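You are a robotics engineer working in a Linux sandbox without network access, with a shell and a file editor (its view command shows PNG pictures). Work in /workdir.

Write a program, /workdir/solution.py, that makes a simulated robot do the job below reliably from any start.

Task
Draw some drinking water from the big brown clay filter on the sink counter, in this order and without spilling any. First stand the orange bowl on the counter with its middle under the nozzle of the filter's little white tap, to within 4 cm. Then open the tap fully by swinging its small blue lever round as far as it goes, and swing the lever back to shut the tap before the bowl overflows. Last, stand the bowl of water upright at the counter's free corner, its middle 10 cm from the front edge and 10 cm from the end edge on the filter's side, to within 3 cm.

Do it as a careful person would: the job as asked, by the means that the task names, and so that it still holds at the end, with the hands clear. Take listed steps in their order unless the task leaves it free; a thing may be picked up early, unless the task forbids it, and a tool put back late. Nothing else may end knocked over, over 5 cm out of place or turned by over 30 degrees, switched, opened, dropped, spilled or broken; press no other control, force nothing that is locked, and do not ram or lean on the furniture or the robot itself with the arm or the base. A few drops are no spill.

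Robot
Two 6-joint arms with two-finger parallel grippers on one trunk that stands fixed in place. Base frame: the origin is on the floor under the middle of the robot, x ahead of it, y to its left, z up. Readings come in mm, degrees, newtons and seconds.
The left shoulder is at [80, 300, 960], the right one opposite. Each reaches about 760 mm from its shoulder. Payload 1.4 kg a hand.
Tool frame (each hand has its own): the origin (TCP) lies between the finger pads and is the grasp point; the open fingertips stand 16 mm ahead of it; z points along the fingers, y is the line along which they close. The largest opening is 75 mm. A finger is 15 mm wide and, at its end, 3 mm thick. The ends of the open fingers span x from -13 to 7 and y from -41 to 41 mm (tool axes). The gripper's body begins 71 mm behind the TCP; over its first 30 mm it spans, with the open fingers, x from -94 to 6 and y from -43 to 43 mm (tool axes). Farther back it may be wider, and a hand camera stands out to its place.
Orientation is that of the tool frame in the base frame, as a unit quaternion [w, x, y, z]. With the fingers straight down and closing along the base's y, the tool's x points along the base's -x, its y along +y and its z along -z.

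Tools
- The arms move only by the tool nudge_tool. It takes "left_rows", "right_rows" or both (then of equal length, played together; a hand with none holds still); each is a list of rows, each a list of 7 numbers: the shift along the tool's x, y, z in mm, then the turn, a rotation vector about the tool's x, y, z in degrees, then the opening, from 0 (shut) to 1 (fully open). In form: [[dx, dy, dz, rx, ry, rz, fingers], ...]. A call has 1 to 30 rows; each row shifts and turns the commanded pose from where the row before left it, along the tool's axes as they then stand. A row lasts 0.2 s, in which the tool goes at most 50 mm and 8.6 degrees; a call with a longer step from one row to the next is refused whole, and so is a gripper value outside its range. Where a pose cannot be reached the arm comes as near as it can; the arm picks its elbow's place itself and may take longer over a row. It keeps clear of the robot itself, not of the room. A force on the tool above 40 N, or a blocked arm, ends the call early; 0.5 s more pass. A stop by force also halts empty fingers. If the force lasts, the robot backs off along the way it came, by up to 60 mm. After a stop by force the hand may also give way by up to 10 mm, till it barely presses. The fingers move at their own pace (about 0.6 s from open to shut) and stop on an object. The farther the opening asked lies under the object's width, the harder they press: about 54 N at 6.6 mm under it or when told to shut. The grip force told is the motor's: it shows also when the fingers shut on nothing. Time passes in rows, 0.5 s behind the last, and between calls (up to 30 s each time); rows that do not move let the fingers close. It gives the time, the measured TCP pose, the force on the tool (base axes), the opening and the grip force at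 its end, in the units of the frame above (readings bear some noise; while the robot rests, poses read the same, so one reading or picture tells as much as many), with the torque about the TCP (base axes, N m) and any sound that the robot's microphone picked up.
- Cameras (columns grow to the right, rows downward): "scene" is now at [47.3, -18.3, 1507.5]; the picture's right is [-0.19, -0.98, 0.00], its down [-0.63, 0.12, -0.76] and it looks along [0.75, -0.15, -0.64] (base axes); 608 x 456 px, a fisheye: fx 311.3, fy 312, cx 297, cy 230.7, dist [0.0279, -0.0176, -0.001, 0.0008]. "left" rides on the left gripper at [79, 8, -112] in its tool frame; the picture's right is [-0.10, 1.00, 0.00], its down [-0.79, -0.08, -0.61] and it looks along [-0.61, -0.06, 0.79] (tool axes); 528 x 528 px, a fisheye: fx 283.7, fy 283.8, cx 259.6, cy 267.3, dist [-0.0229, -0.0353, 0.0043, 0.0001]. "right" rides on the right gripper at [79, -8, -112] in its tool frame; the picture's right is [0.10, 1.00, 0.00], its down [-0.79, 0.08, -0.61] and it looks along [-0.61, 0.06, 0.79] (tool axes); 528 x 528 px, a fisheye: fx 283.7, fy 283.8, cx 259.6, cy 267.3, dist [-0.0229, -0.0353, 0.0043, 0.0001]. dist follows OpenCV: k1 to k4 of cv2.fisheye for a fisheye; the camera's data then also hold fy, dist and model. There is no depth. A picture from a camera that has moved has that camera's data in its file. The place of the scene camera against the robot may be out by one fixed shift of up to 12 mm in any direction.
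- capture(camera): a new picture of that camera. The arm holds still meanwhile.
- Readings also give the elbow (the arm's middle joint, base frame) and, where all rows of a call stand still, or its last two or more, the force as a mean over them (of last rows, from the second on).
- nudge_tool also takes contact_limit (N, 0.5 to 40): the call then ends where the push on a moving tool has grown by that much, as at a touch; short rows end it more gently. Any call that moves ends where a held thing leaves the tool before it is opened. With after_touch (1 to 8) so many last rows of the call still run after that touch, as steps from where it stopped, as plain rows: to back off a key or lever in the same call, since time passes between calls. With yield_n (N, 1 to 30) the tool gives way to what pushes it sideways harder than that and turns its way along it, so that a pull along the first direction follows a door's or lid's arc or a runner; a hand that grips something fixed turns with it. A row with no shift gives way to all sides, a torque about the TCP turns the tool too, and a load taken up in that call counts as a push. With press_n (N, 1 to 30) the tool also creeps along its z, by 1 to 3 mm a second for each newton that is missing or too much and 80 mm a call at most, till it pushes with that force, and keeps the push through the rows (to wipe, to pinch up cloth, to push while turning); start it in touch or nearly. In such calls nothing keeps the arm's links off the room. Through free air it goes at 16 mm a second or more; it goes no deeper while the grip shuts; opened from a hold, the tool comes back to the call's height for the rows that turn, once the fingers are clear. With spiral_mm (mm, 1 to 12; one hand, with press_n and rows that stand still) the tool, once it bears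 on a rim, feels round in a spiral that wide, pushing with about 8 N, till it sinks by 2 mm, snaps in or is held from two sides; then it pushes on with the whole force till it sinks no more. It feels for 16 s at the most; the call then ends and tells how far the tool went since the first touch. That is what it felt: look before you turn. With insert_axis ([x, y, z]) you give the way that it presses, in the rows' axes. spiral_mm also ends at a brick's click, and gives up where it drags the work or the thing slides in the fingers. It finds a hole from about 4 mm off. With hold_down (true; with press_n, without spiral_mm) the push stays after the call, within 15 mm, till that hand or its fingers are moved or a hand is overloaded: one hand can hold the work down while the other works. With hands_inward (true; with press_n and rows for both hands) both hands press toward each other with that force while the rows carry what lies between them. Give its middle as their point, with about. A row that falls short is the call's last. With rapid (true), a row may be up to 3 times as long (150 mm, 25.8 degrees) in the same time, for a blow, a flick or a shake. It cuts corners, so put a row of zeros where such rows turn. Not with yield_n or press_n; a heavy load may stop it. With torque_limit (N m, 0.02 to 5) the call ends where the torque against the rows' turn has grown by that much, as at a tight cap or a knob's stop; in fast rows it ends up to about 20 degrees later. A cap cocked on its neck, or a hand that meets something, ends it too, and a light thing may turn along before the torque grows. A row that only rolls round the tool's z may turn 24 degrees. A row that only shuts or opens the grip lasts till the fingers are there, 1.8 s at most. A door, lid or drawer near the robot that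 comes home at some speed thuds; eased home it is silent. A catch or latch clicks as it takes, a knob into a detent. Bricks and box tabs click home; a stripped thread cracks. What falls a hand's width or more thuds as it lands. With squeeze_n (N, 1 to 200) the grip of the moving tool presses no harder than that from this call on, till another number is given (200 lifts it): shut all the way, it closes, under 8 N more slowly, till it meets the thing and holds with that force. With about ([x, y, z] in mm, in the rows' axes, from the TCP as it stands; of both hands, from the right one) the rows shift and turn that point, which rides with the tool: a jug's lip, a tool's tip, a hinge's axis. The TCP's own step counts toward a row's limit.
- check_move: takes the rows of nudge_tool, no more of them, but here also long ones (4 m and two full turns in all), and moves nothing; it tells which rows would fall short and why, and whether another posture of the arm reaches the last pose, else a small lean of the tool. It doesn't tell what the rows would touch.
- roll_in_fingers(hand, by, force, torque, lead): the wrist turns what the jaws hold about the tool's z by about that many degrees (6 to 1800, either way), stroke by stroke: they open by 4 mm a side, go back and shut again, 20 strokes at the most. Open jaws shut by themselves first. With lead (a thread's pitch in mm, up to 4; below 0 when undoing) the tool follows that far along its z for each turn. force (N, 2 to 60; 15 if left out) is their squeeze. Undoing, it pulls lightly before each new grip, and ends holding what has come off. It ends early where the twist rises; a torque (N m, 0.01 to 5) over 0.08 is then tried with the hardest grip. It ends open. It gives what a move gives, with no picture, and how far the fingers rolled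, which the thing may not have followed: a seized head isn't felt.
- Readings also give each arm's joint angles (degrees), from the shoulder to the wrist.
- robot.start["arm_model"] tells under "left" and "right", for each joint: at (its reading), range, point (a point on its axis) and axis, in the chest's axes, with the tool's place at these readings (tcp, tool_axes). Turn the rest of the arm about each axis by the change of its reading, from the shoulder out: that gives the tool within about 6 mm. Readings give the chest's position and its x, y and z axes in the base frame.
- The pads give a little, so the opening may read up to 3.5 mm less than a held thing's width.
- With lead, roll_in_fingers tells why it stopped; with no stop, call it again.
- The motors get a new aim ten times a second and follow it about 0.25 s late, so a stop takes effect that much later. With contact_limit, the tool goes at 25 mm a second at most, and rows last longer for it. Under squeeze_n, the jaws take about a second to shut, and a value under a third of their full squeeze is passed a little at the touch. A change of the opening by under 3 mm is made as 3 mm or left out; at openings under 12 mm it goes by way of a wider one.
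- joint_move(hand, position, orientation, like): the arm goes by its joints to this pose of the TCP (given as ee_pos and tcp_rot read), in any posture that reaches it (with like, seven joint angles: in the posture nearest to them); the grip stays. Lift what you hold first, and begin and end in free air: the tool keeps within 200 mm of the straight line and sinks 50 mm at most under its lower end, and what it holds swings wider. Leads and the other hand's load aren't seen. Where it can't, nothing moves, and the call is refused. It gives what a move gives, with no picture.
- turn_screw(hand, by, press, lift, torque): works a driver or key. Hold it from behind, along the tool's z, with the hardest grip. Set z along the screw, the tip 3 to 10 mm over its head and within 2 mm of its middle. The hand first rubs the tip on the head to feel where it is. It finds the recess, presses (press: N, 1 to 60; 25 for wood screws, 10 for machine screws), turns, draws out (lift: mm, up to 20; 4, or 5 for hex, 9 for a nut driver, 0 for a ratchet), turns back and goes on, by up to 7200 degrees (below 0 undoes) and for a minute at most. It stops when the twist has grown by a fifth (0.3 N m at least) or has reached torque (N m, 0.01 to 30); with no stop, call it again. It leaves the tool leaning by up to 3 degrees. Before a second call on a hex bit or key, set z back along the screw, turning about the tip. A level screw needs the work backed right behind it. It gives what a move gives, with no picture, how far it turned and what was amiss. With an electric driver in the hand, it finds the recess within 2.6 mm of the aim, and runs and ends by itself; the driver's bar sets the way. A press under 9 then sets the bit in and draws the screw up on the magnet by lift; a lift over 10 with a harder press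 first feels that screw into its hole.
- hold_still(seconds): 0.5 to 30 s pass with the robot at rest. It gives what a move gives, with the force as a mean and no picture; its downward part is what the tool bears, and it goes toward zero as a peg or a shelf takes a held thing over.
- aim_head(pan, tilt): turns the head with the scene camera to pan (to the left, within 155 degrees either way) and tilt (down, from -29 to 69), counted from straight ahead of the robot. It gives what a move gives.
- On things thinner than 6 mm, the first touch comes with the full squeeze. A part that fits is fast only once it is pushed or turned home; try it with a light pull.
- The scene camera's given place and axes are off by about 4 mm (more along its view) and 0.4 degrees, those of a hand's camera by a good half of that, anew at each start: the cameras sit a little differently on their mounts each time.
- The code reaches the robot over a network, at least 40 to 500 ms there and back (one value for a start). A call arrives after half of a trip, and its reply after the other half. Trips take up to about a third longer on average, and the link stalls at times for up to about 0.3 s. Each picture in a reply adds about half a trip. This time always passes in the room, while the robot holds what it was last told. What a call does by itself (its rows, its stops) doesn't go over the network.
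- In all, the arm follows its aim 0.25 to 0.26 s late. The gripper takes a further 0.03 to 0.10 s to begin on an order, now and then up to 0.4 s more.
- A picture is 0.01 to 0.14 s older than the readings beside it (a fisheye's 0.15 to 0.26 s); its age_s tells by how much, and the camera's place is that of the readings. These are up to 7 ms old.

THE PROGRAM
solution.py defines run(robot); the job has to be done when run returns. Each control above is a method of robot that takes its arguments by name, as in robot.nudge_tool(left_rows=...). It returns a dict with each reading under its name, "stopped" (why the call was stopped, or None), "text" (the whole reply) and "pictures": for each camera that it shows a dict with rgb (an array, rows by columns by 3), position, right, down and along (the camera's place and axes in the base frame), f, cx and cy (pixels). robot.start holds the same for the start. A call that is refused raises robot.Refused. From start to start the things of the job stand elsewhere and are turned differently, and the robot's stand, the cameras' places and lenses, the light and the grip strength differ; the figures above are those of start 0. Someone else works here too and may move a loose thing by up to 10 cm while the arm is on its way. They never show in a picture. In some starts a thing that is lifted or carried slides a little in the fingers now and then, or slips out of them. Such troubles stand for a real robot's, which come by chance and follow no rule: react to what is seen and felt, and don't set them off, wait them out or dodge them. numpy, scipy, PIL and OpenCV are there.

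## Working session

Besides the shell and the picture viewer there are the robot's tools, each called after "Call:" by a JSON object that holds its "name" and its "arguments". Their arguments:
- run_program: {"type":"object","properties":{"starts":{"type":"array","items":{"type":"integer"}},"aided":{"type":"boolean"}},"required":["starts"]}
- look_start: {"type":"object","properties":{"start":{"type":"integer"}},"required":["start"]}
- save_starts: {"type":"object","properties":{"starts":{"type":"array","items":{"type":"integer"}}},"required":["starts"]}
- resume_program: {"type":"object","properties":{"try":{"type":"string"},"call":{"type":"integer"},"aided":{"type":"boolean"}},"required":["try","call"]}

Start 0 reads:
t: 0.0
left_ee_pos: [399.1, 300.3, 888.3]
left_tcp_rot: [0.004, 0.004, 1.0, 0.003]
left_ft_force: [-0.6, 0.9, 0.0]
left_wrist_torque: [-0.02, -0.03, 0.0]
left_opening: 75.2
left_finger_force: 0.1
left_joint angles: [0.2, 26.5, 0.0, 92.7, 60.3, 90.4, -0.3]
left_elbow: [197.8, 300.2, 1196.1]
right_ee_pos: [396.2, -297.8, 886.4]
right_tcp_rot: [-0.003, -0.003, 1.0, 0.003]
right_ft_force: [-0.3, 0.1, 0.0]
right_wrist_torque: [0.02, -0.02, 0.02]
right_opening: 75.2
right_finger_force: 0.1
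right_joint angles: [0.2, 26.8, 0.0, 92.9, 60.7, 89.7, -0.1]
right_elbow: [198.9, -299.2, 1196.1]
chest position: [0.1, 0.1, 960.0]
chest axes: [[1.0, 0.0, 0.0], [0.0, 1.0, 0.0], [0.0, 0.0, 1.0]]
head pan, tilt: [-11.1, 40.1]
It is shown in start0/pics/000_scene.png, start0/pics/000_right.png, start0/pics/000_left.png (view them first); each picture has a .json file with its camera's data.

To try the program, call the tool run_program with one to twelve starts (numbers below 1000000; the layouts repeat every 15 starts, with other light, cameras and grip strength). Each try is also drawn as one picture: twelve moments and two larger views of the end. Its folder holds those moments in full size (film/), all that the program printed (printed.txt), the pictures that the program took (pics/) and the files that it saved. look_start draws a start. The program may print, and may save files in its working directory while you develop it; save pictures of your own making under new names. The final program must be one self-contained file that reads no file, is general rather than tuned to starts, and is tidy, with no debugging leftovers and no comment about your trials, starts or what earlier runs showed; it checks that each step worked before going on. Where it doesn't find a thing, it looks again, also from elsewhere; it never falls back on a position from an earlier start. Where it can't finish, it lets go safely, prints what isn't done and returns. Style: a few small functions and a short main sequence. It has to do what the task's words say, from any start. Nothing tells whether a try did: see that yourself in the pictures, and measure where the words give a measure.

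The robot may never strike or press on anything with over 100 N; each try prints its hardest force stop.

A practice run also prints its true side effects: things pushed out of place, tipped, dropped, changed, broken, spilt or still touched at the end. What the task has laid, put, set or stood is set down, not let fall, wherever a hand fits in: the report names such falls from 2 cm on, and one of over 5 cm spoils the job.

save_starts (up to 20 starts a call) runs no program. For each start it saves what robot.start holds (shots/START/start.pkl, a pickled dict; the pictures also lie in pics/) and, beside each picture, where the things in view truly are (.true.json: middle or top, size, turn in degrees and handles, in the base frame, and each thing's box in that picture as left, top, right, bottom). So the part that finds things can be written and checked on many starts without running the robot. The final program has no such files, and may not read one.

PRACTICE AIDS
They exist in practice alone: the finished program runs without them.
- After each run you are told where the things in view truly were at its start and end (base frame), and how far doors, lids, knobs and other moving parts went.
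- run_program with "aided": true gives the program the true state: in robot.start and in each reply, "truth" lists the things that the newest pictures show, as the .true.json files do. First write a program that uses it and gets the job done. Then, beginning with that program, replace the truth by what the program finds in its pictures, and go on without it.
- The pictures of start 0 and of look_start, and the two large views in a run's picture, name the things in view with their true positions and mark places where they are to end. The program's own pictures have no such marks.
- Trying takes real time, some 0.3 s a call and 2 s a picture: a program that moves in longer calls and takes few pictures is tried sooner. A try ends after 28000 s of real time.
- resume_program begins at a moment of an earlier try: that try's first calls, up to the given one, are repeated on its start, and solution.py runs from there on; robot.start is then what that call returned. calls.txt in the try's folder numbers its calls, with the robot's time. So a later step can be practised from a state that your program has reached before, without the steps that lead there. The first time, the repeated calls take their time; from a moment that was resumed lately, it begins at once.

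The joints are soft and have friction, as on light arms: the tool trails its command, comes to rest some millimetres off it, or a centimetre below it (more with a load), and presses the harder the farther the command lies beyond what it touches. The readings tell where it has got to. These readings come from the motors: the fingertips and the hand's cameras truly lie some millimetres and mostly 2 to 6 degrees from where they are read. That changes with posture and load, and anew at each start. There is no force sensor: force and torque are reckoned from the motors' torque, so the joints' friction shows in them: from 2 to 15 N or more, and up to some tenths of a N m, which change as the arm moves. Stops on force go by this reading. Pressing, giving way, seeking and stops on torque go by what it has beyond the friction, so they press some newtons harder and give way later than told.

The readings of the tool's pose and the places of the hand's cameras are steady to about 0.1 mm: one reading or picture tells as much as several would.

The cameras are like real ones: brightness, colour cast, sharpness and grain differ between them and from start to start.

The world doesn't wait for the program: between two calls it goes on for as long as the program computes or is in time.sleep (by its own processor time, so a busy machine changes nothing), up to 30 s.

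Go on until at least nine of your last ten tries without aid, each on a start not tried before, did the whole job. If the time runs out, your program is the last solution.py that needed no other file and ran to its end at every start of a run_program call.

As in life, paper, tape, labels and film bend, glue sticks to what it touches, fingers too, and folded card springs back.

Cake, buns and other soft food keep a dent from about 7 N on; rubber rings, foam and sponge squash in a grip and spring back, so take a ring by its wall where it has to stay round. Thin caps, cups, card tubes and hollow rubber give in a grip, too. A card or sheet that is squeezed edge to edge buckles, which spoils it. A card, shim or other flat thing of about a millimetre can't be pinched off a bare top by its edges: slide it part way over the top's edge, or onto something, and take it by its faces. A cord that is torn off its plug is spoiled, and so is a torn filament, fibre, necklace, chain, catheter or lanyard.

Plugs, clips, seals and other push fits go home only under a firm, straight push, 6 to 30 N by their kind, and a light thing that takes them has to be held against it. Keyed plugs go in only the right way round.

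```bash
cd /workdir; ls -laR . | head -50; cat start0/pics/*.json; nproc; free -g; python3 -V; pip list 2>/dev/null
```

```text
.:
total 16
drwxr-xr-x  4 agent agent 4096 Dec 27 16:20 .
drwxr-xr-x 22 root  root  4096 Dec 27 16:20 ..
drwxr-xr-x  2 agent agent 4096 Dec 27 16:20 pics
drwxr-xr-x  3 agent agent 4096 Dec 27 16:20 start0

./pics:
total 8
drwxr-xr-x 2 agent agent 4096 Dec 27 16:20 .
drwxr-xr-x 4 agent agent 4096 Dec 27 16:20 ..

./start0:
total 12
drwxr-xr-x 3 agent agent 4096 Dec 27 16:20 .
drwxr-xr-x 4 agent agent 4096 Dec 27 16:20 ..
drwxr-xr-x 2 agent agent 4096 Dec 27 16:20 pics

./start0/pics:
total 1144
drwxr-xr-x 2 agent agent   4096 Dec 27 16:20 .
drwxr-xr-x 3 agent agent   4096 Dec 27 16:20 ..
-rw-r--r-- 1 agent agent    272 Jan  1  1970 000_left.json
-rw-r--r-- 1 agent agent 351137 Jan  1  1970 000_left.png
-rw-r--r-- 1 agent agent    272 Jan  1  1970 000_right.json
-rw-r--r-- 1 agent agent 397602 Jan  1  1970 000_right.png
-rw-r--r-- 1 agent agent    271 Jan  1  1970 000_scene.json
-rw-r--r-- 1 agent agent 394172 Jan  1  1970 000_scene.png
{"position": [318.0, 306.8, 999.9], "right": [0.104, 0.9945, 0.0064], "down": [0.7818, -0.0857, 0.6176], "along": [0.6147, -0.0593, -0.7865], "f": 283.7, "cx": 259.6, "cy": 267.3, "fy": 283.8, "dist": [-0.0229, -0.0353, 0.0043, 0.0001], "model": "fisheye", "age_s": 0.207}{"position": [317.2, -307.6, 998.7], "right": [-0.1048, 0.9945, 0.0056], "down": [0.7904, 0.0799, 0.6073], "along": [0.6036, 0.068, -0.7944], "f": 283.7, "cx": 259.6, "cy": 267.3, "fy": 283.8, "dist": [-0.0229, -0.0353, 0.0043, 0.0001], "model": "fisheye", "age_s": 0.177}{"position": [47.3, -18.3, 1507.5], "right": [-0.1924, -0.9813, 0.0], "down": [-0.6327, 0.124, -0.7644], "along": [0.7501, -0.1471, -0.6447], "f": 311.3, "cx": 297.0, "cy": 230.7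, "fy": 312.0, "dist": [0.0279, -0.0176, -0.001, 0.0008], "model": "fisheye", "age_s": 0.193}2
               total        used        free      shared  buff/cache   available
Mem:               3           0           3           0           0           3
Swap:              0           0           0
Python 3.13.15
```

View /workdir/start0/pics/000_scene.png

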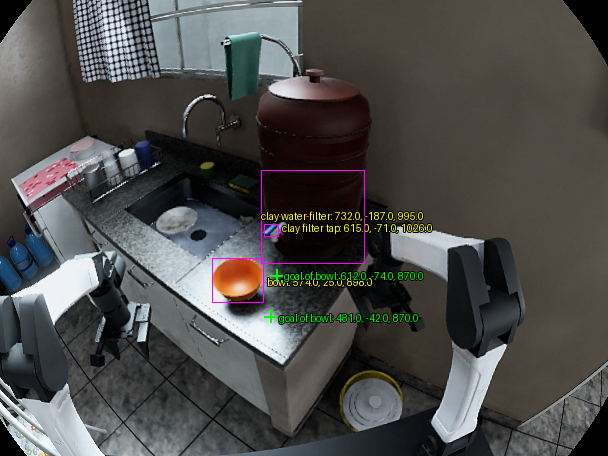

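View /workdir/start0/pics/000_right.png

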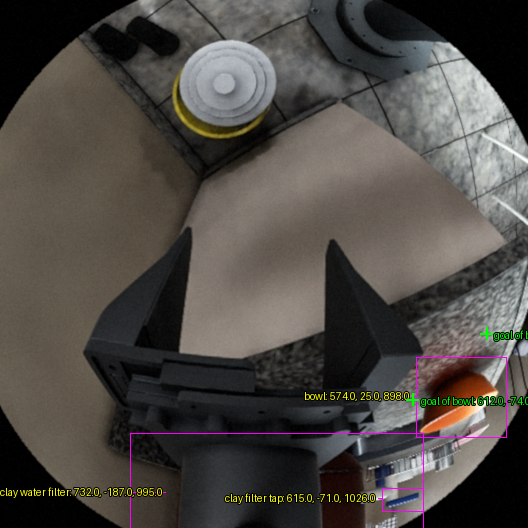

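View /workdir/start0/pics/000_left.png

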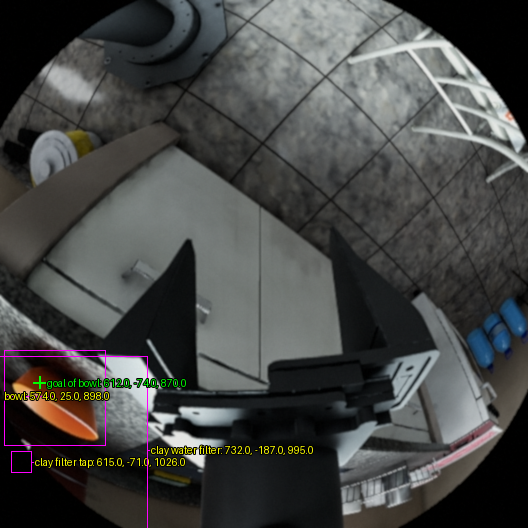

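Call:
{"name": "save_starts", "arguments": {"starts": [0,1,2,3,4,5,6,7,8,9,10,11,12,13,14]}}

```text
shots/0: start.pkl, pics/000_scene.true.json, pics/000_right.true.json, pics/000_left.true.json
shots/1: start.pkl, pics/000_scene.true.json, pics/000_right.true.json, pics/000_left.true.json
shots/2: start.pkl, pics/000_scene.true.json, pics/000_right.true.json, pics/000_left.true.json
shots/3: start.pkl, pics/000_scene.true.json, pics/000_right.true.json, pics/000_left.true.json
shots/4: start.pkl, pics/000_scene.true.json, pics/000_right.true.json, pics/000_left.true.json
shots/5: start.pkl, pics/000_scene.true.json, pics/000_right.true.json, pics/000_left.true.json
shots/6: start.pkl, pics/000_scene.true.json, pics/000_right.true.json, pics/000_left.true.json
shots/7: start.pkl, pics/000_scene.true.json, pics/000_right.true.json, pics/000_left.true.json
shots/8: start.pkl, pics/000_scene.true.json, pics/000_right.true.json, pics/000_left.true.json
shots/9: start.pkl, pics/000_scene.true.json, pics/000_right.true.json, pics/000_left.true.json
shots/10: start.pkl, pics/000_scene.true.json, pics/000_right.true.json, pics/000_left.true.json
shots/11: start.pkl, pics/000_scene.true.json, pics/000_right.true.json, pics/000_left.true.json
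shots/12: start.pkl, pics/000_scene.true.json, pics/000_right.true.json, pics/000_left.true.json
shots/13: start.pkl, pics/000_scene.true.json, pics/000_right.true.json, pics/000_left.true.json
shots/14: start.pkl, pics/000_scene.true.json, pics/000_right.true.json, pics/000_left.true.json
```

Call:
{"name": "look_start", "arguments": {"start": 1}}

```text
t: 0.0
left_ee_pos: [307.1, 300.0, 884.9]
left_tcp_rot: [0.004, 0.0, 1.0, -0.003]
left_ft_force: [0.0, 0.3, 0.2]
left_wrist_torque: [0.01, -0.02, -0.02]
left_opening: 75.0
left_finger_force: 0.0
left_joint angles: [-0.3, 7.9, 0.0, 118.3, 53.5, 89.6, -0.3]
left_elbow: [116.0, 299.9, 1220.9]
right_ee_pos: [397.8, -298.0, 884.3]
right_tcp_rot: [0.001, -0.003, 1.0, 0.003]
right_ft_force: [0.5, 0.4, 0.9]
right_wrist_torque: [0.0, -0.04, 0.0]
right_opening: 75.0
right_finger_force: 0.0
right_joint angles: [0.2, 26.8, 0.0, 93.3, 59.8, 89.7, -0.2]
right_elbow: [199.0, -299.1, 1196.2]
chest position: [0.1, -0.1, 960.0]
chest axes: [[1.0, 0.0, 0.0], [0.0, 1.0, 0.0], [0.0, 0.0, 1.0]]
head pan, tilt: [32.0, 59.8]
pictures: runs/002_start1/pics/000_scene.png, runs/002_start1/pics/000_right.png, runs/002_start1/pics/000_left.png
```

```bash
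cd /workdir; ls -R shots/0; cat shots/0/pics/*.true.json; python3 -c "
import pickle
s=pickle.load(open('shots/0/start.pkl','rb'))
for k,v in s.items():
    if k=='pictures':
        for c,p in v.items():
            print(c,{a:(b if a!='rgb' else b.shape) for a,b in p.items()})
    else: print(k,':',v)
"; python3 -c "
import numpy, scipy, cv2, PIL
print(numpy.__version__, scipy.__version__, cv2.__version__, PIL.__version__)
try:
    import matplotlib; print('mpl')
except Exception as e: print(e)
"
```

```text
shots/0:
pics
start.pkl

shots/0/pics:
000_left.json
000_left.png
000_left.true.json
000_right.json
000_right.png
000_right.true.json
000_scene.json
000_scene.png
000_scene.true.json
{"time_s": 0.0, "things": [{"name": "bowl", "centre": [574.0, 25.0, 898.0], "size": [130.0, 124.0, 56.0], "yaw": -68.0, "tilt": 0, "foot_top_z": [870.0, 926.0], "box": [4, 350, 105, 445]}, {"name": "sink counter near end", "top": [573.0, 7.0, 870.0], "size": [190.0, 320.0], "yaw": -45.0}, {"name": "clay filter tap", "centre": [615.0, -71.0, 1026.0], "handles": [[610.0, -65.0, 1026.0]], "moves": "turns", "axis": [0.0, 0.0, 1.0], "pivot": [625.0, -81.0, 1025.0], "now": 0.0, "shut_open": [0.0, 80.0], "box": [11, 451, 31, 472]}, {"name": "clay water filter", "centre": [732.0, -187.0, 995.0], "size": [274.0, 325.0, 250.0], "yaw": -135.0, "tilt": 0, "foot_top_z": [870.0, 1120.0], "box": [-27, 356, 147, 547]}]}{"time_s": 0.0, "things": [{"name": "bowl", "centre": [574.0, 25.0, 898.0], "size": [130.0, 124.0, 56.0], "yaw": -68.0, "tilt": 0, "foot_top_z": [870.0, 926.0], "box": [416, 357, 506, 437]}, {"name": "sink counter near end", "top": [573.0, 7.0, 870.0], "size": [190.0, 320.0], "yaw": -45.0}, {"name": "clay filter tap", "centre": [615.0, -71.0, 1026.0], "handles": [[610.0, -65.0, 1026.0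]], "moves": "turns", "axis": [0.0, 0.0, 1.0], "pivot": [625.0, -81.0, 1025.0], "now": 0.0, "shut_open": [0.0, 80.0], "box": [382, 488, 423, 511]}, {"name": "clay water filter", "centre": [732.0, -187.0, 995.0], "size": [274.0, 325.0, 250.0], "yaw": -135.0, "tilt": 0, "foot_top_z": [870.0, 1120.0], "box": [130, 433, 423, 556]}]}{"time_s": 0.0, "things": [{"name": "bowl", "centre": [574.0, 25.0, 898.0], "size": [130.0, 124.0, 56.0], "yaw": -68.0, "tilt": 0, "foot_top_z": [870.0, 926.0], "box": [212, 258, 263, 302]}, {"name": "sink counter near end", "top": [573.0, 7.0, 870.0], "size": [190.0, 320.0], "yaw": -45.0}, {"name": "clay filter tap", "centre": [615.0, -71.0, 1026.0], "handles": [[610.0, -65.0, 1026.0]], "moves": "turns", "axis": [0.0, 0.0, 1.0], "pivot": [625.0, -81.0, 1025.0], "now": 0.0, "shut_open": [0.0, 80.0], "box": [264, 224, 278, 236]}, {"name": "clay water filter", "centre": [732.0, -187.0, 995.0], "size": [274.0, 325.0, 250.0], "yaw": -135.0, "tilt": 0, "foot_top_z": [870.0, 1120.0], "box": [261, 170, 364, 263]}]}stopped : None
text : t: 0.0
left_ee_pos: [399.1, 300.3, 888.3]
left_tcp_rot: [0.004, 0.004, 1.0, 0.003]
left_ft_force: [-0.6, 0.9, 0.0]
left_wrist_torque: [-0.02, -0.03, 0.0]
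left_opening: 75.2
left_finger_force: 0.1
left_joint angles: [0.2, 26.5, 0.0, 92.7, 60.3, 90.4, -0.3]
left_elbow: [197.8, 300.2, 1196.1]
right_ee_pos: [396.2, -297.8, 886.4]
right_tcp_rot: [-0.003, -0.003, 1.0, 0.003]
right_ft_force: [-0.3, 0.1, 0.0]
right_wrist_torque: [0.02, -0.02, 0.02]
right_opening: 75.2
right_finger_force: 0.1
right_joint angles: [0.2, 26.8, 0.0, 92.9, 60.7, 89.7, -0.1]
right_elbow: [198.9, -299.2, 1196.1]
chest position: [0.1, 0.1, 960.0]
chest axes: [[1.0, 0.0, 0.0], [0.0, 1.0, 0.0], [0.0, 0.0, 1.0]]
head pan, tilt: [-11.1, 40.1]
t : 0.0
left_ee_pos : [399.1, 300.3, 888.3]
left_tcp_rot : [0.004, 0.004, 1.0, 0.003]
left_ft_force : [-0.6, 0.9, 0.0]
left_wrist_torque : [-0.02, -0.03, 0.0]
left_opening : 75.2
left_finger_force : 0.1
left_joint angles : [0.2, 26.5, 0.0, 92.7, 60.3, 90.4, -0.3]
left_elbow : [197.8, 300.2, 1196.1]
right_ee_pos : [396.2, -297.8, 886.4]
right_tcp_rot : [-0.003, -0.003, 1.0, 0.003]
right_ft_force : [-0.3, 0.1, 0.0]
right_wrist_torque : [0.02, -0.02, 0.02]
right_opening : 75.2
right_finger_force : 0.1
right_joint angles : [0.2, 26.8, 0.0, 92.9, 60.7, 89.7, -0.1]
right_elbow : [198.9, -299.2, 1196.1]
chest position : [0.1, 0.1, 960.0]
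chest axes : [[1.0, 0.0, 0.0], [0.0, 1.0, 0.0], [0.0, 0.0, 1.0]]
head pan, tilt : [-11.1, 40.1]
scene {'position': array([  47.3,  -18.3, 1507.5]), 'right': array([-0.1924, -0.9813,  0.    ]), 'down': array([-0.6327,  0.124 , -0.7644]), 'along': array([ 0.7501, -0.1471, -0.6447]), 'f': 311.3, 'cx': 297.0, 'cy': 230.7, 'fy': 312.0, 'dist': array([ 0.0279, -0.0176, -0.001 ,  0.0008]), 'model': 'fisheye', 'age_s': 0.193, 'rgb': (456, 608, 3)}
right {'position': array([ 317.2, -307.6,  998.7]), 'right': array([-0.1048,  0.9945,  0.0056]), 'down': array([0.7904, 0.0799, 0.6073]), 'along': array([ 0.6036,  0.068 , -0.7944]), 'f': 283.7, 'cx': 259.6, 'cy': 267.3, 'fy': 283.8, 'dist': array([-0.0229, -0.0353,  0.0043,  0.0001]), 'model': 'fisheye', 'age_s': 0.177, 'rgb': (528, 528, 3)}
left {'position': array([318. , 306.8, 999.9]), 'right': array([0.104 , 0.9945, 0.0064]), 'down': array([ 0.7818, -0.0857,  0.6176]), 'along': array([ 0.6147, -0.0593, -0.7865]), 'f': 283.7, 'cx': 259.6, 'cy': 267.3, 'fy': 283.8, 'dist': array([-0.0229, -0.0353,  0.0043,  0.0001]), 'model': 'fisheye', 'age_s': 0.207, 'rgb': (528, 528, 3)}
arm_model : {'left': {'at': [0.16, 26.53, 0.0, 92.7, 60.31, 90.38, -0.3], 'range': [[-148.0, 173.0], [-88.0, 118.0], [0.0, 0.0], [2.0, 175.0], [-88.0, 88.0], [2.0, 178.0], [-118.0, 118.0]], 'point': [[60.0, 300.0, -40.9], [80.0, 299.9, 0.0], [80.0, 299.9, 0.0], [197.9, 299.6, 236.2], [441.0, 298.9, 168.9], [481.1, 298.8, 95.2], [441.9, 299.2, 59.6]], 'axis': [[0.0, 0.0, -1.0], [0.0028, 1.0, 0.0], [0.0, 0.0, 0.0], [0.0028, 1.0, 0.0], [0.0028, 1.0, 0.0], [1.0, -0.0028, 0.008], [-0.008, -0.0067, 0.9999]], 'slides': [False, False, False, False, False, False, False], 'tcp': [399.0, 300.4, -71.7], 'tool_axes': [[-0.9999, 0.0079, -0.008], [0.0079, 0.9999, 0.0067], [0.008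, 0.0067, -0.9999]]}, 'right': {'at': [0.24, 26.77, 0.0, 92.92, 60.65, 89.68, -0.1], 'range': [[-148.0, 173.0], [-88.0, 118.0], [0.0, 0.0], [2.0, 175.0], [-88.0, 88.0], [2.0, 178.0], [-118.0, 118.0]], 'point': [[60.0, -300.0, -40.9], [80.0, -299.9, 0.0], [80.0, -299.9, 0.0], [198.9, -299.4, 235.7], [441.5, -298.3, 166.5], [480.5, -298.2, 92.2], [440.8, -298.2, 57.2]], 'axis': [[0.0, 0.0, 1.0], [-0.0043, 1.0, 0.0], [0.0, 0.0, 0.0], [-0.0043, 1.0, 0.0], [-0.0043, 1.0, 0.0], [-1.0, -0.0043, 0.0061], [-0.0061, 0.0055, -1.0]], 'slides': [False, False, False, False, False, False, False], 'tcp': [396.0, -297.7, -73.6], 'tool_axes': [[-1.0, -0.0061, 0.0061], [-0.006, 1.0, 0.0055], [-0.0061, 0.0055, -1.0]]}}
2.3.5 1.16.1 4.12.0 12.3.0
No module named 'matplotlib'
```

View /workdir/runs/002_start1/pics/000_scene.png

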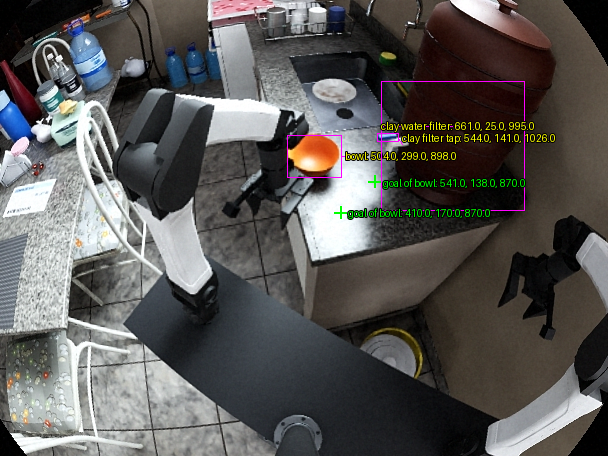

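```bash
cd /workdir; cat > tab.py <<'E'
import json,pickle,numpy as np,sys
from PIL import Image
ims=[]
for i in range(15):
    s=pickle.load(open(f'shots/{i}/start.pkl','rb'))
    th={}
    for c in ['scene','left','right']:
        for t in json.load(open(f'shots/{i}/pics/000_{c}.true.json'))['things']: th[t['name']]=t
    print(i,'head',s['head pan, tilt'],'L',s['left_ee_pos'],'R',s['right_ee_pos'], 'chest',s['chest position'])
    for n,t in th.items():
        print('    ',n,{k:v for k,v in t.items() if k not in('name','box','tilt','moves','axis')})
    ims.append(s['pictures']['scene']['rgb'])
    print('    ',ims[-1].shape,s['pictures']['scene']['f'],s['pictures']['left']['rgb'].shape,s['pictures']['left']['f'])
for k in range(3):
    W=Image.new('RGB',(608*3,456*2))
    for j,im in enumerate(ims[k*6:k*6+6]):
        W.paste(Image.fromarray(im),(608*(j%3),456*(j//3)))
    W.save(f'/tmp/m{k}.png')
E
python3 tab.py
```

```text
0 head [-11.1, 40.1] L [399.1, 300.3, 888.3] R [396.2, -297.8, 886.4] chest [0.1, 0.1, 960.0]
     bowl {'centre': [574.0, 25.0, 898.0], 'size': [130.0, 124.0, 56.0], 'yaw': -68.0, 'foot_top_z': [870.0, 926.0]}
     sink counter near end {'top': [573.0, 7.0, 870.0], 'size': [190.0, 320.0], 'yaw': -45.0}
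     clay filter tap {'centre': [615.0, -71.0, 1026.0], 'handles': [[610.0, -65.0, 1026.0]], 'pivot': [625.0, -81.0, 1025.0], 'now': 0.0, 'shut_open': [0.0, 80.0]}
     clay water filter {'centre': [732.0, -187.0, 995.0], 'size': [274.0, 325.0, 250.0], 'yaw': -135.0, 'foot_top_z': [870.0, 1120.0]}
     (456, 608, 3) 311.3 (528, 528, 3) 283.7
1 head [32.0, 59.8] L [307.1, 300.0, 884.9] R [397.8, -298.0, 884.3] chest [0.1, -0.1, 960.0]
     bowl {'centre': [504.0, 299.0, 898.0], 'size': [130.0, 124.0, 56.0], 'yaw': -87.0, 'foot_top_z': [870.0, 926.0]}
     sink counter near end {'top': [502.0, 219.0, 870.0], 'size': [190.0, 320.0], 'yaw': -45.0}
     clay filter tap {'centre': [544.0, 141.0, 1026.0], 'handles': [[539.0, 147.0, 1026.0]], 'pivot': [554.0, 132.0, 1025.0], 'now': 0.0, 'shut_open': [0.0, 80.0]}
     clay water filter {'centre': [661.0, 25.0, 995.0], 'size': [274.0, 325.0, 250.0], 'yaw': -135.0, 'foot_top_z': [870.0, 1120.0]}
     (456, 608, 3) 311.3 (528, 528, 3) 283.7
2 head [35.6, 38.4] L [396.5, 299.7, 885.0] R [396.9, -302.7, 884.4] chest [-0.2, -0.0, 960.0]
     bowl {'centre': [513.0, 159.0, 898.0], 'size': [130.0, 124.0, 56.0], 'yaw': 173.0, 'foot_top_z': [870.0, 926.0]}
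     sink counter near end {'top': [502.0, 78.0, 870.0], 'size': [190.0, 320.0], 'yaw': -45.0}
     clay filter tap {'centre': [544.0, 0.0, 1026.0], 'handles': [[539.0, 6.0, 1026.0]], 'pivot': [554.0, -10.0, 1025.0], 'now': 0.0, 'shut_open': [0.0, 80.0]}
     clay water filter {'centre': [661.0, -116.0, 995.0], 'size': [274.0, 325.0, 250.0], 'yaw': -135.0, 'foot_top_z': [870.0, 1120.0]}
     (456, 608, 3) 311.3 (528, 528, 3) 283.7
3 head [5.1, 48.1] L [398.0, 299.6, 885.8] R [394.0, -297.9, 885.0] chest [-0.1, -0.1, 959.8]
     bowl {'centre': [571.0, 291.0, 898.0], 'size': [130.0, 124.0, 56.0], 'yaw': 76.0, 'foot_top_z': [870.0, 926.0]}
     sink counter near end {'top': [573.0, 219.0, 870.0], 'size': [190.0, 320.0], 'yaw': -45.0}
     clay filter tap {'centre': [615.0, 141.0, 1026.0], 'handles': [[610.0, 147.0, 1026.0]], 'pivot': [625.0, 132.0, 1025.0], 'now': 0.0, 'shut_open': [0.0, 80.0]}
     (456, 608, 3) 311.3 (528, 528, 3) 283.7
4 head [-10.6, 52.8] L [396.8, 299.6, 885.1] R [397.3, -302.1, 884.2] chest [0.2, -0.1, 959.8]
     bowl {'centre': [603.0, 172.0, 898.0], 'size': [130.0, 124.0, 56.0], 'yaw': 71.0, 'foot_top_z': [870.0, 926.0]}
     sink counter near end {'top': [608.0, 113.0, 870.0], 'size': [190.0, 320.0], 'yaw': -45.0}
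     clay filter tap {'centre': [651.0, 35.0, 1026.0], 'handles': [[645.0, 41.0, 1026.0]], 'pivot': [660.0, 25.0, 1025.0], 'now': 0.0, 'shut_open': [0.0, 80.0]}
     clay water filter {'centre': [767.0, -81.0, 995.0], 'size': [274.0, 325.0, 250.0], 'yaw': -135.0, 'foot_top_z': [870.0, 1120.0]}
     (456, 608, 3) 311.3 (528, 528, 3) 283.7
5 head [-21.0, 49.0] L [393.6, 300.1, 891.7] R [398.2, -302.6, 884.5] chest [-0.1, 0.0, 960.1]
     bowl {'centre': [506.0, 168.0, 898.0], 'size': [130.0, 124.0, 56.0], 'yaw': -129.0, 'foot_top_z': [870.0, 926.0]}
     sink counter near end {'top': [502.0, 78.0, 870.0], 'size': [190.0, 320.0], 'yaw': -45.0}
     clay filter tap {'centre': [544.0, 0.0, 1026.0], 'handles': [[539.0, 6.0, 1026.0]], 'pivot': [554.0, -10.0, 1025.0], 'now': 0.0, 'shut_open': [0.0, 80.0]}
     clay water filter {'centre': [661.0, -116.0, 995.0], 'size': [274.0, 325.0, 250.0], 'yaw': -135.0, 'foot_top_z': [870.0, 1120.0]}
     clay filter top chamber {'centre': [679.0, -134.0, 1220.0], 'size': [276.0, 276.0, 200.0], 'yaw': -135.0, 'foot_top_z': [1120.0, 1320.0]}
     (456, 608, 3) 311.3 (528, 528, 3) 283.7
6 head [-15.4, 42.6] L [394.9, 301.2, 888.8] R [398.6, -297.4, 883.9] chest [0.2, -0.1, 960.0]
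     bowl {'centre': [624.0, 204.0, 898.0], 'size': [130.0, 124.0, 56.0], 'yaw': 165.0, 'foot_top_z': [870.0, 926.0]}
     sink counter near end {'top': [643.0, 148.0, 870.0], 'size': [190.0, 320.0], 'yaw': -45.0}
     clay filter tap {'centre': [686.0, 71.0, 1026.0], 'handles': [[680.0, 76.0, 1026.0]], 'pivot': [696.0, 61.0, 1025.0], 'now': 0.0, 'shut_open': [0.0, 80.0]}
     (456, 608, 3) 311.3 (528, 528, 3) 283.7
7 head [40.3, 58.4] L [394.0, 297.1, 887.5] R [398.7, -297.8, 884.3] chest [0.0, 0.1, 960.0]
     bowl {'centre': [567.0, 273.0, 898.0], 'size': [130.0, 124.0, 56.0], 'yaw': -162.0, 'foot_top_z': [870.0, 926.0]}
     sink counter near end {'top': [573.0, 219.0, 870.0], 'size': [190.0, 320.0], 'yaw': -45.0}
     clay filter tap {'centre': [615.0, 141.0, 1026.0], 'handles': [[610.0, 147.0, 1026.0]], 'pivot': [625.0, 132.0, 1025.0], 'now': 0.0, 'shut_open': [0.0, 80.0]}
     (456, 608, 3) 311.3 (528, 528, 3) 283.7
8 head [-6.6, 39.0] L [302.7, 300.5, 890.9] R [394.0, -303.1, 884.3] chest [0.0, 0.2, 959.9]
     bowl {'centre': [459.0, 192.0, 898.0], 'size': [130.0, 124.0, 56.0], 'yaw': 3.0, 'foot_top_z': [870.0, 926.0]}
     sink counter near end {'top': [502.0, 148.0, 870.0], 'size': [190.0, 320.0], 'yaw': -45.0}
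     clay filter tap {'centre': [544.0, 71.0, 1026.0], 'handles': [[539.0, 76.0, 1026.0]], 'pivot': [554.0, 61.0, 1025.0], 'now': 0.0, 'shut_open': [0.0, 80.0]}
     clay water filter {'centre': [661.0, -46.0, 995.0], 'size': [274.0, 325.0, 250.0], 'yaw': -135.0, 'foot_top_z': [870.0, 1120.0]}
     (456, 608, 3) 311.3 (528, 528, 3) 283.7
9 head [-1.3, 66.7] L [400.2, 300.8, 885.6] R [397.5, -297.6, 884.4] chest [0.0, 0.1, 960.0]
     bowl {'centre': [607.0, 52.0, 898.0], 'size': [130.0, 124.0, 56.0], 'yaw': -162.0, 'foot_top_z': [870.0, 926.0]}
     sink counter near end {'top': [573.0, -64.0, 870.0], 'size': [190.0, 320.0], 'yaw': -45.0}
     clay filter tap {'centre': [615.0, -141.0, 1026.0], 'handles': [[610.0, -136.0, 1026.0]], 'pivot': [625.0, -151.0, 1025.0], 'now': 0.0, 'shut_open': [0.0, 80.0]}
     clay water filter {'centre': [732.0, -258.0, 995.0], 'size': [274.0, 325.0, 250.0], 'yaw': -135.0, 'foot_top_z': [870.0, 1120.0]}
     (456, 608, 3) 311.3 (528, 528, 3) 283.7
10 head [3.6, 37.2] L [304.0, 302.1, 889.0] R [394.5, -300.6, 884.5] chest [0.0, -0.0, 959.8]
     bowl {'centre': [466.0, 186.0, 898.0], 'size': [130.0, 124.0, 56.0], 'yaw': 118.0, 'foot_top_z': [870.0, 926.0]}
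     sink counter near end {'top': [502.0, 148.0, 870.0], 'size': [190.0, 320.0], 'yaw': -45.0}
     clay filter tap {'centre': [544.0, 71.0, 1026.0], 'handles': [[539.0, 76.0, 1026.0]], 'pivot': [554.0, 61.0, 1025.0], 'now': 0.0, 'shut_open': [0.0, 80.0]}
     clay water filter {'centre': [661.0, -46.0, 995.0], 'size': [274.0, 325.0, 250.0], 'yaw': -135.0, 'foot_top_z': [870.0, 1120.0]}
     (456, 608, 3) 311.3 (528, 528, 3) 283.7
11 head [29.1, 56.6] L [393.5, 299.6, 889.7] R [397.1, -299.1, 884.3] chest [0.3, 0.1, 960.1]
     bowl {'centre': [564.0, 171.0, 898.0], 'size': [130.0, 124.0, 56.0], 'yaw': 14.0, 'foot_top_z': [870.0, 926.0]}
     sink counter near end {'top': [600.0, 110.0, 870.0], 'size': [190.0, 320.0], 'yaw': 0.0}
     clay filter tap {'centre': [685.0, 85.0, 1026.0], 'handles': [[677.0, 85.0, 1026.0]], 'pivot': [699.0, 85.0, 1025.0], 'now': 0.0, 'shut_open': [0.0, 80.0]}
     used coffee cup {'centre': [752.0, 388.0, 760.0], 'size': [97.0, 58.0, 55.0], 'yaw': 70.0, 'foot_top_z': [732.0, 787.0], 'handles': [[767.0, 426.0, 763.0]]}
     (456, 608, 3) 311.3 (528, 528, 3) 283.7
12 head [-12.1, 67.1] L [398.4, 301.0, 886.6] R [394.2, -302.5, 884.9] chest [0.0, -0.0, 959.9]
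     bowl {'centre': [614.0, -2.0, 898.0], 'size': [130.0, 124.0, 56.0], 'yaw': 125.0, 'foot_top_z': [870.0, 926.0]}
     sink counter near end {'top': [573.0, -64.0, 870.0], 'size': [190.0, 320.0], 'yaw': -45.0}
     clay filter tap {'centre': [615.0, -141.0, 1026.0], 'handles': [[610.0, -136.0, 1026.0]], 'pivot': [625.0, -151.0, 1025.0], 'now': 0.0, 'shut_open': [0.0, 80.0]}
     clay water filter {'centre': [732.0, -258.0, 995.0], 'size': [274.0, 325.0, 250.0], 'yaw': -135.0, 'foot_top_z': [870.0, 1120.0]}
     (456, 608, 3) 311.3 (528, 528, 3) 283.7
13 head [-5.2, 53.3] L [397.6, 299.5, 885.3] R [397.3, -300.5, 884.6] chest [-0.2, 0.2, 960.0]
     bowl {'centre': [475.0, 117.0, 898.0], 'size': [130.0, 124.0, 56.0], 'yaw': 57.0, 'foot_top_z': [870.0, 926.0]}
     sink counter near end {'top': [502.0, 78.0, 870.0], 'size': [190.0, 320.0], 'yaw': -45.0}
     clay filter tap {'centre': [544.0, 0.0, 1026.0], 'handles': [[539.0, 6.0, 1026.0]], 'pivot': [554.0, -10.0, 1025.0], 'now': 0.0, 'shut_open': [0.0, 80.0]}
     clay water filter {'centre': [661.0, -116.0, 995.0], 'size': [274.0, 325.0, 250.0], 'yaw': -135.0, 'foot_top_z': [870.0, 1120.0]}
     used coffee cup {'centre': [824.0, 236.0, 760.0], 'size': [97.0, 58.0, 55.0], 'yaw': 25.0, 'foot_top_z': [732.0, 787.0], 'handles': [[862.0, 253.0, 763.0]]}
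     (456, 608, 3) 311.3 (528, 528, 3) 283.7
14 head [26.9, 45.5] L [399.4, 299.3, 885.2] R [397.5, -299.7, 884.4] chest [0.1, 0.1, 960.1]
     bowl {'centre': [646.0, 267.0, 898.0], 'size': [130.0, 124.0, 56.0], 'yaw': -78.0, 'foot_top_z': [870.0, 926.0]}
     sink counter near end {'top': [608.0, 184.0, 870.0], 'size': [190.0, 320.0], 'yaw': -45.0}
     clay filter tap {'centre': [651.0, 106.0, 1026.0], 'handles': [[645.0, 112.0, 1026.0]], 'pivot': [660.0, 96.0, 1025.0], 'now': 0.0, 'shut_open': [0.0, 80.0]}
     (456, 608, 3) 311.3 (528, 528, 3) 283.7
```

View /tmp/m0.png

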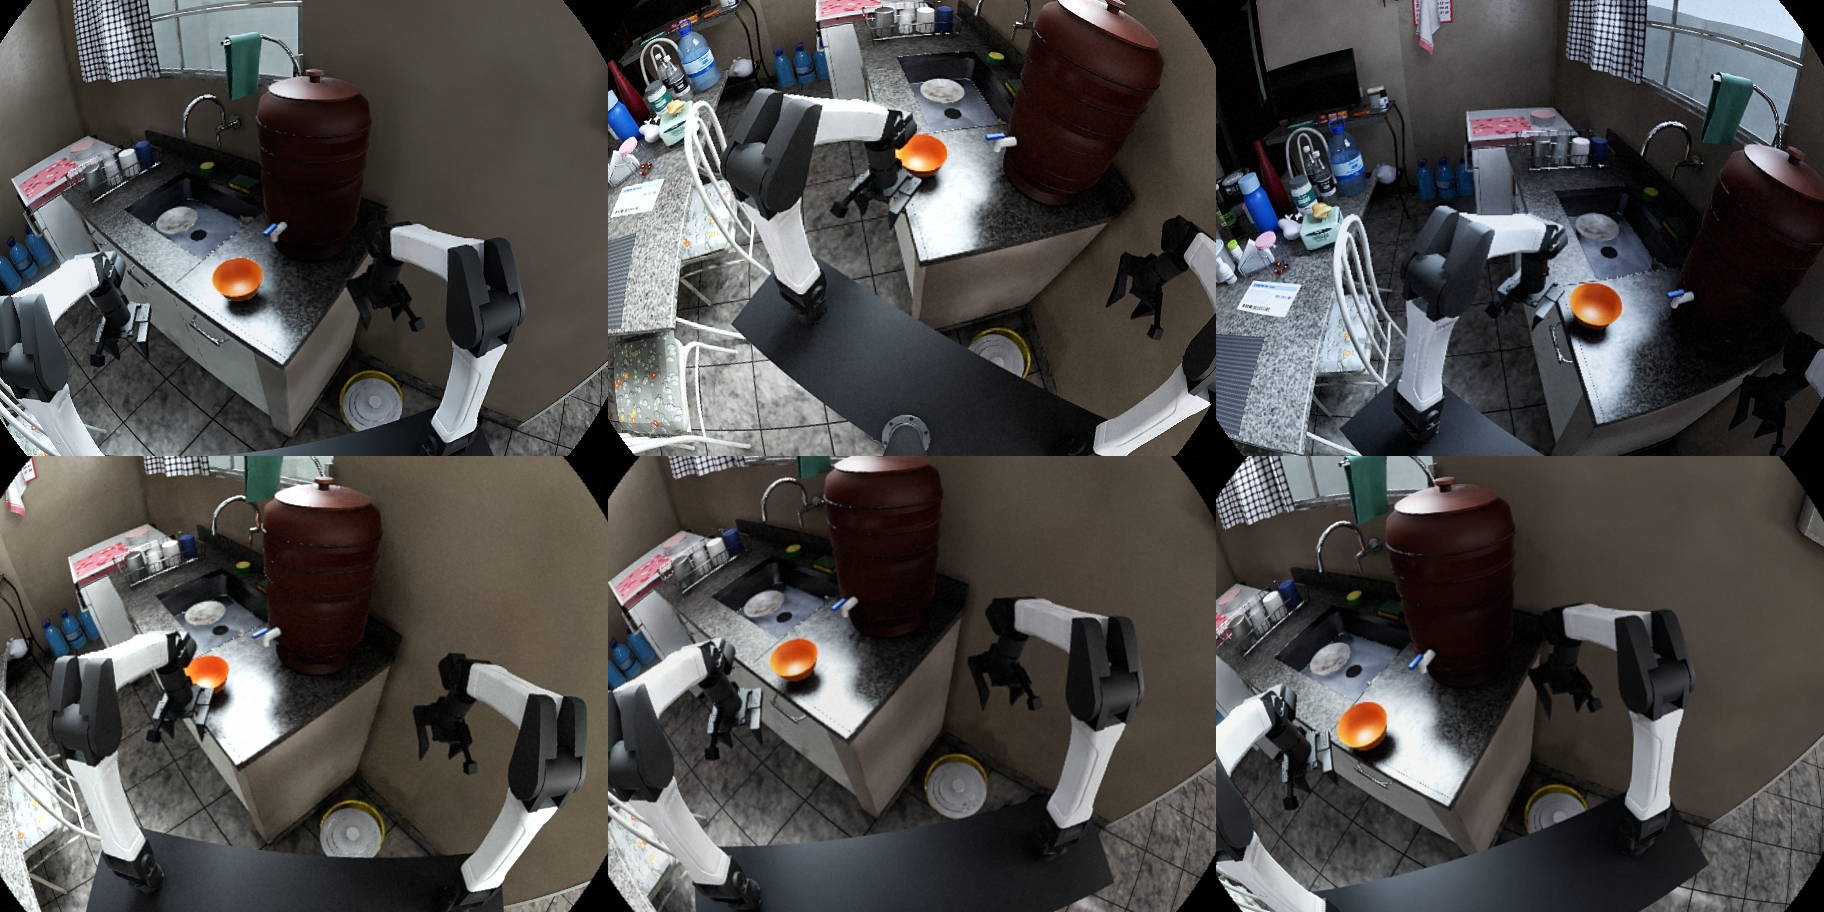

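View /tmp/m1.png

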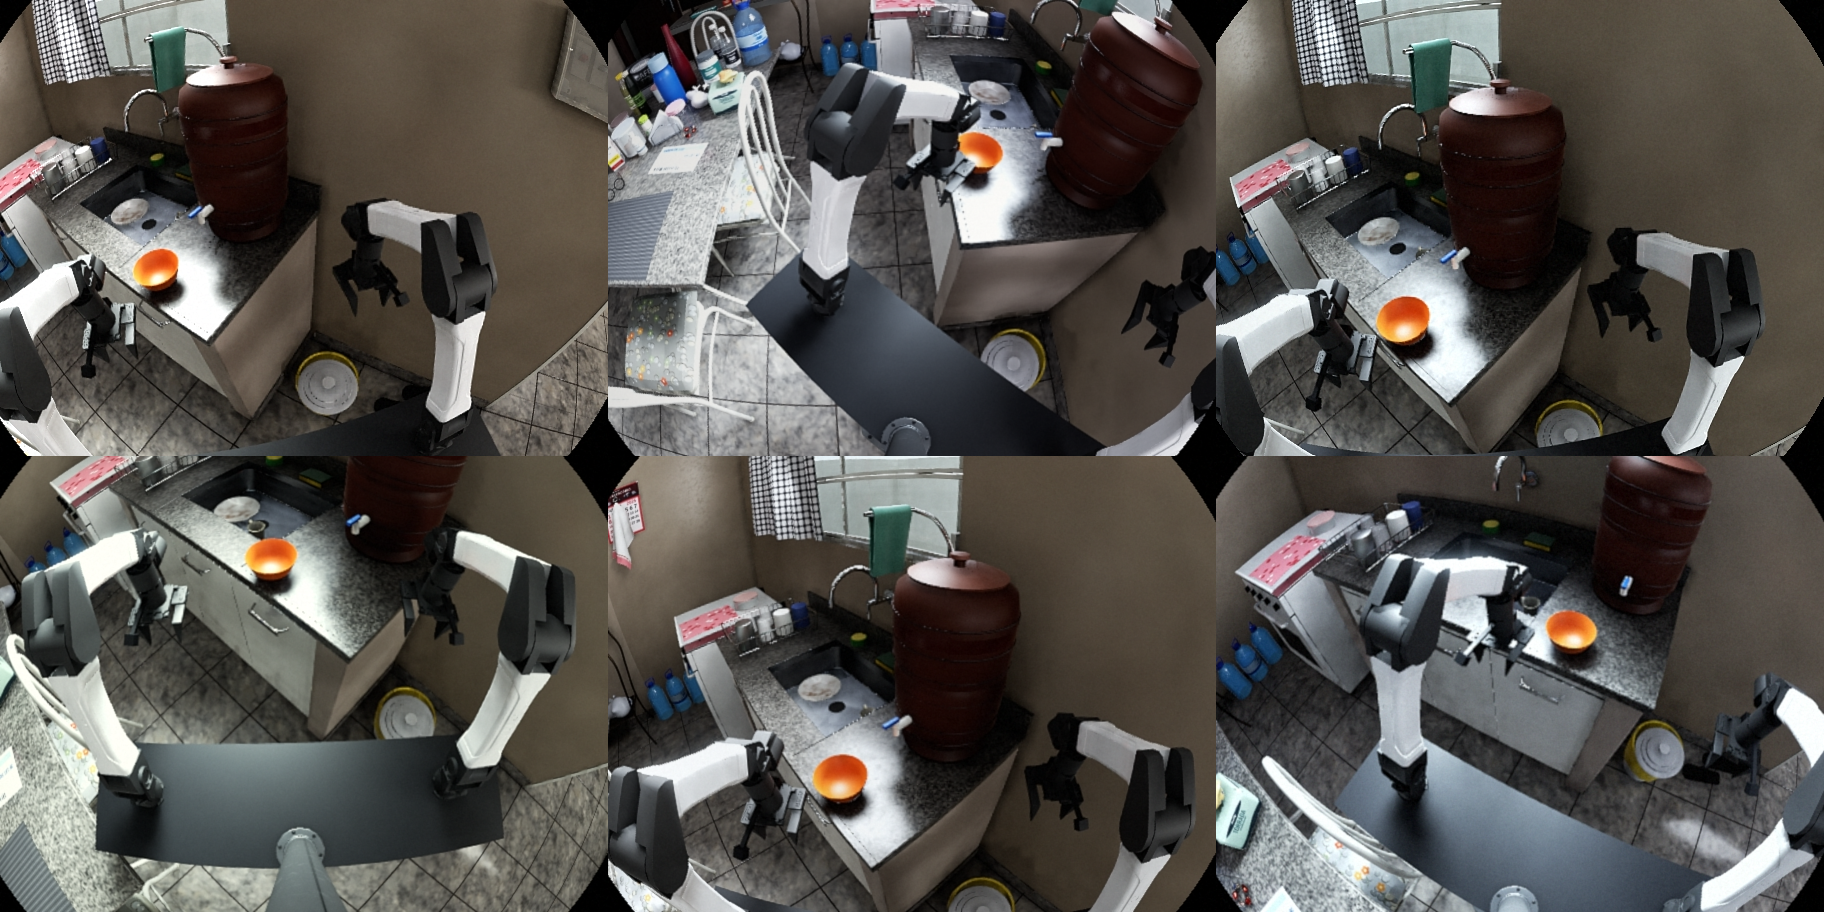

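```bash
mkdir -p /workdir/dev; cd /workdir; cat > dev/lib.py <<'E'
import numpy as np, cv2, pickle, json
from scipy.spatial.transform import Rotation as Rot
from scipy.optimize import least_squares
np.set_printoptions(precision=1, suppress=True, linewidth=160)
def unit(v): v=np.asarray(v,float); return v/np.linalg.norm(v,axis=-1,keepdims=True)
def qmat(q): return Rot.from_quat(q,scalar_first=True).as_matrix()
def pose(r,h): return np.array(r[h+'_ee_pos'],float), qmat(r[h+'_tcp_rot'])
DOWN=np.diag([-1.,1,-1])
def tool(heading,pitch,roll=0):
    "pitch: degrees up from straight down"
    return Rot.from_euler('ZY',[heading,-pitch],degrees=True).as_matrix()@DOWN@Rot.from_euler('z',roll,degrees=True).as_matrix()
def cam_axes(p): return np.array([p['right'],p['down'],p['along']],float)
def proj_c(p,c):
    c=np.atleast_2d(c); r=np.hypot(c[:,0],c[:,1]); th=np.arctan2(r,c[:,2]); k=p['dist']
    d=th*(1+k[0]*th**2+k[1]*th**4+k[2]*th**6+k[3]*th**8)/np.maximum(r,1e-9)
    return np.c_[p['cx']+p['f']*d*c[:,0],p['cy']+p['fy']*d*c[:,1]]
def project(p,P): return proj_c(p,(np.atleast_2d(P)-p['position'])@cam_axes(p).T)
def rays_c(p,px):
    px=np.atleast_2d(px).astype(float); x=(px[:,0]-p['cx'])/p['f']; y=(px[:,1]-p['cy'])/p['fy']; d=np.hypot(x,y); th=d.copy(); k=p['dist']
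    for _ in range(12): th=np.minimum(d/(1+k[0]*th**2+k[1]*th**4+k[2]*th**6+k[3]*th**8),1.6)
    s=np.sin(th)/np.maximum(d,1e-9)
    return np.c_[x*s,y*s,np.cos(th)]
def rays(p,px): return rays_c(p,px)@cam_axes(p)
def onplane(p,px,z):
    d=rays(p,px); return p['position']+d*((z-p['position'][2])/d[:,2])[:,None]
def rows_between(p0,R0,p1,R1,g,step=25,turn=6):
    rv=Rot.from_matrix(R0.T@R1).as_rotvec(); n=max(1,int(np.ceil(max(np.linalg.norm(p1-p0)/step,np.degrees(np.linalg.norm(rv))/turn))))
    rows=[]
    for i in range(n):
        R=R0@Rot.from_rotvec(rv*i/n).as_matrix()
        rows.append([*map(float,R.T@(p1-p0)/n),*map(float,np.degrees(rv)/n),float(g)])
    return rows
def fk(m,q,frames=False):
    R=np.eye(3); t=np.zeros(3); out=[]
    for a,p,q0,qi in zip(m['axis'],m['point'],m['at'],q):
        out.append(R@np.array(p)+t+[0,0,960])
        if np.linalg.norm(a)<.5: continue
        Rj=Rot.from_rotvec(unit(a)*np.radians(qi-q0)).as_matrix(); p=np.array(p)
        t=t+R@(p-Rj@p); R=R@Rj
    P=R@np.array(m['tcp'])+t+[0,0,960]; Q=R@np.array(m['tool_axes']).T
    return (P,Q,out) if frames else (P,Q)
def ik(m,P,Q,q0=None):
    idx=[0,1,3,4,5,6]; rg=np.array(m['range'])[idx]
    def full(x): q=np.zeros(7); q[idx]=x; return q
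    def f(x):
        p,R=fk(m,full(x)); return np.r_[p-P,200*Rot.from_matrix(R.T@Q).as_rotvec()]
    x0=np.array(m['at'] if q0 is None else q0)[idx]
    s=least_squares(f,np.clip(x0,rg[:,0]+.1,rg[:,1]-.1),bounds=(rg[:,0],rg[:,1]))
    return full(s.x),np.linalg.norm(s.fun)
E
cat > dev/e1.py <<'E'
class Arm:
    def __init__(s,robot,h):
        s.r=robot; s.h=h; s.last=robot.start; s.p,s.R=pose(robot.start,h); s.g=1
    def go(s,p,R,g=None,step=25,turn=6,**kw):
        if g is not None: s.g=g
        p=np.array(p,float)
        rows=rows_between(s.p,s.R,p,R,s.g,step,turn)
        for i in range(0,len(rows),30):
            s.last=s.r.nudge_tool(**{s.h+'_rows':rows[i:i+30]},**kw)
        s.p,s.R=p,R
        q,Q=pose(s.last,s.h)
        print('go',p,'err',q-p,np.degrees(Rot.from_matrix(Q@R.T).as_rotvec()),'F',s.last[s.h+'_ft_force'],'q',s.last[s.h+'_joint angles'],'t',s.last['t'],s.last['stopped'],list(s.last.get('pictures',{})))
        return s.last
def run(robot):
    import os
    print(os.getcwd(), os.path.exists('/workdir/dev/lib.py'))
    T={t['name']:t for t in robot.start['truth']}
    piv=np.array(T['clay filter tap']['pivot']); yaw=T['sink counter near end']['yaw']
    a=Arm(robot,'left')
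    for i in range(2): a.go(a.p,a.R)
    print(a.last['text'])
    a.go(a.p+[0,0,170],a.R)
    r=robot.aim_head(pan=5,tilt=48); print(r['text'], list(r['pictures']))
    for hd,pt,back in [(0,50,80),(0,50,35),(0,75,35),(35,60,40),(-25,60,40)]:
        R=tool(yaw+hd,pt)
        a.go(piv-R[:,2]*(back+30)+[0,0,10],R)
        if 'left' not in a.last['pictures']: robot.capture(camera='left')
    robot.capture(camera='scene')
E
cat dev/lib.py dev/e1.py > solution.py
```

```text
(no output)
```

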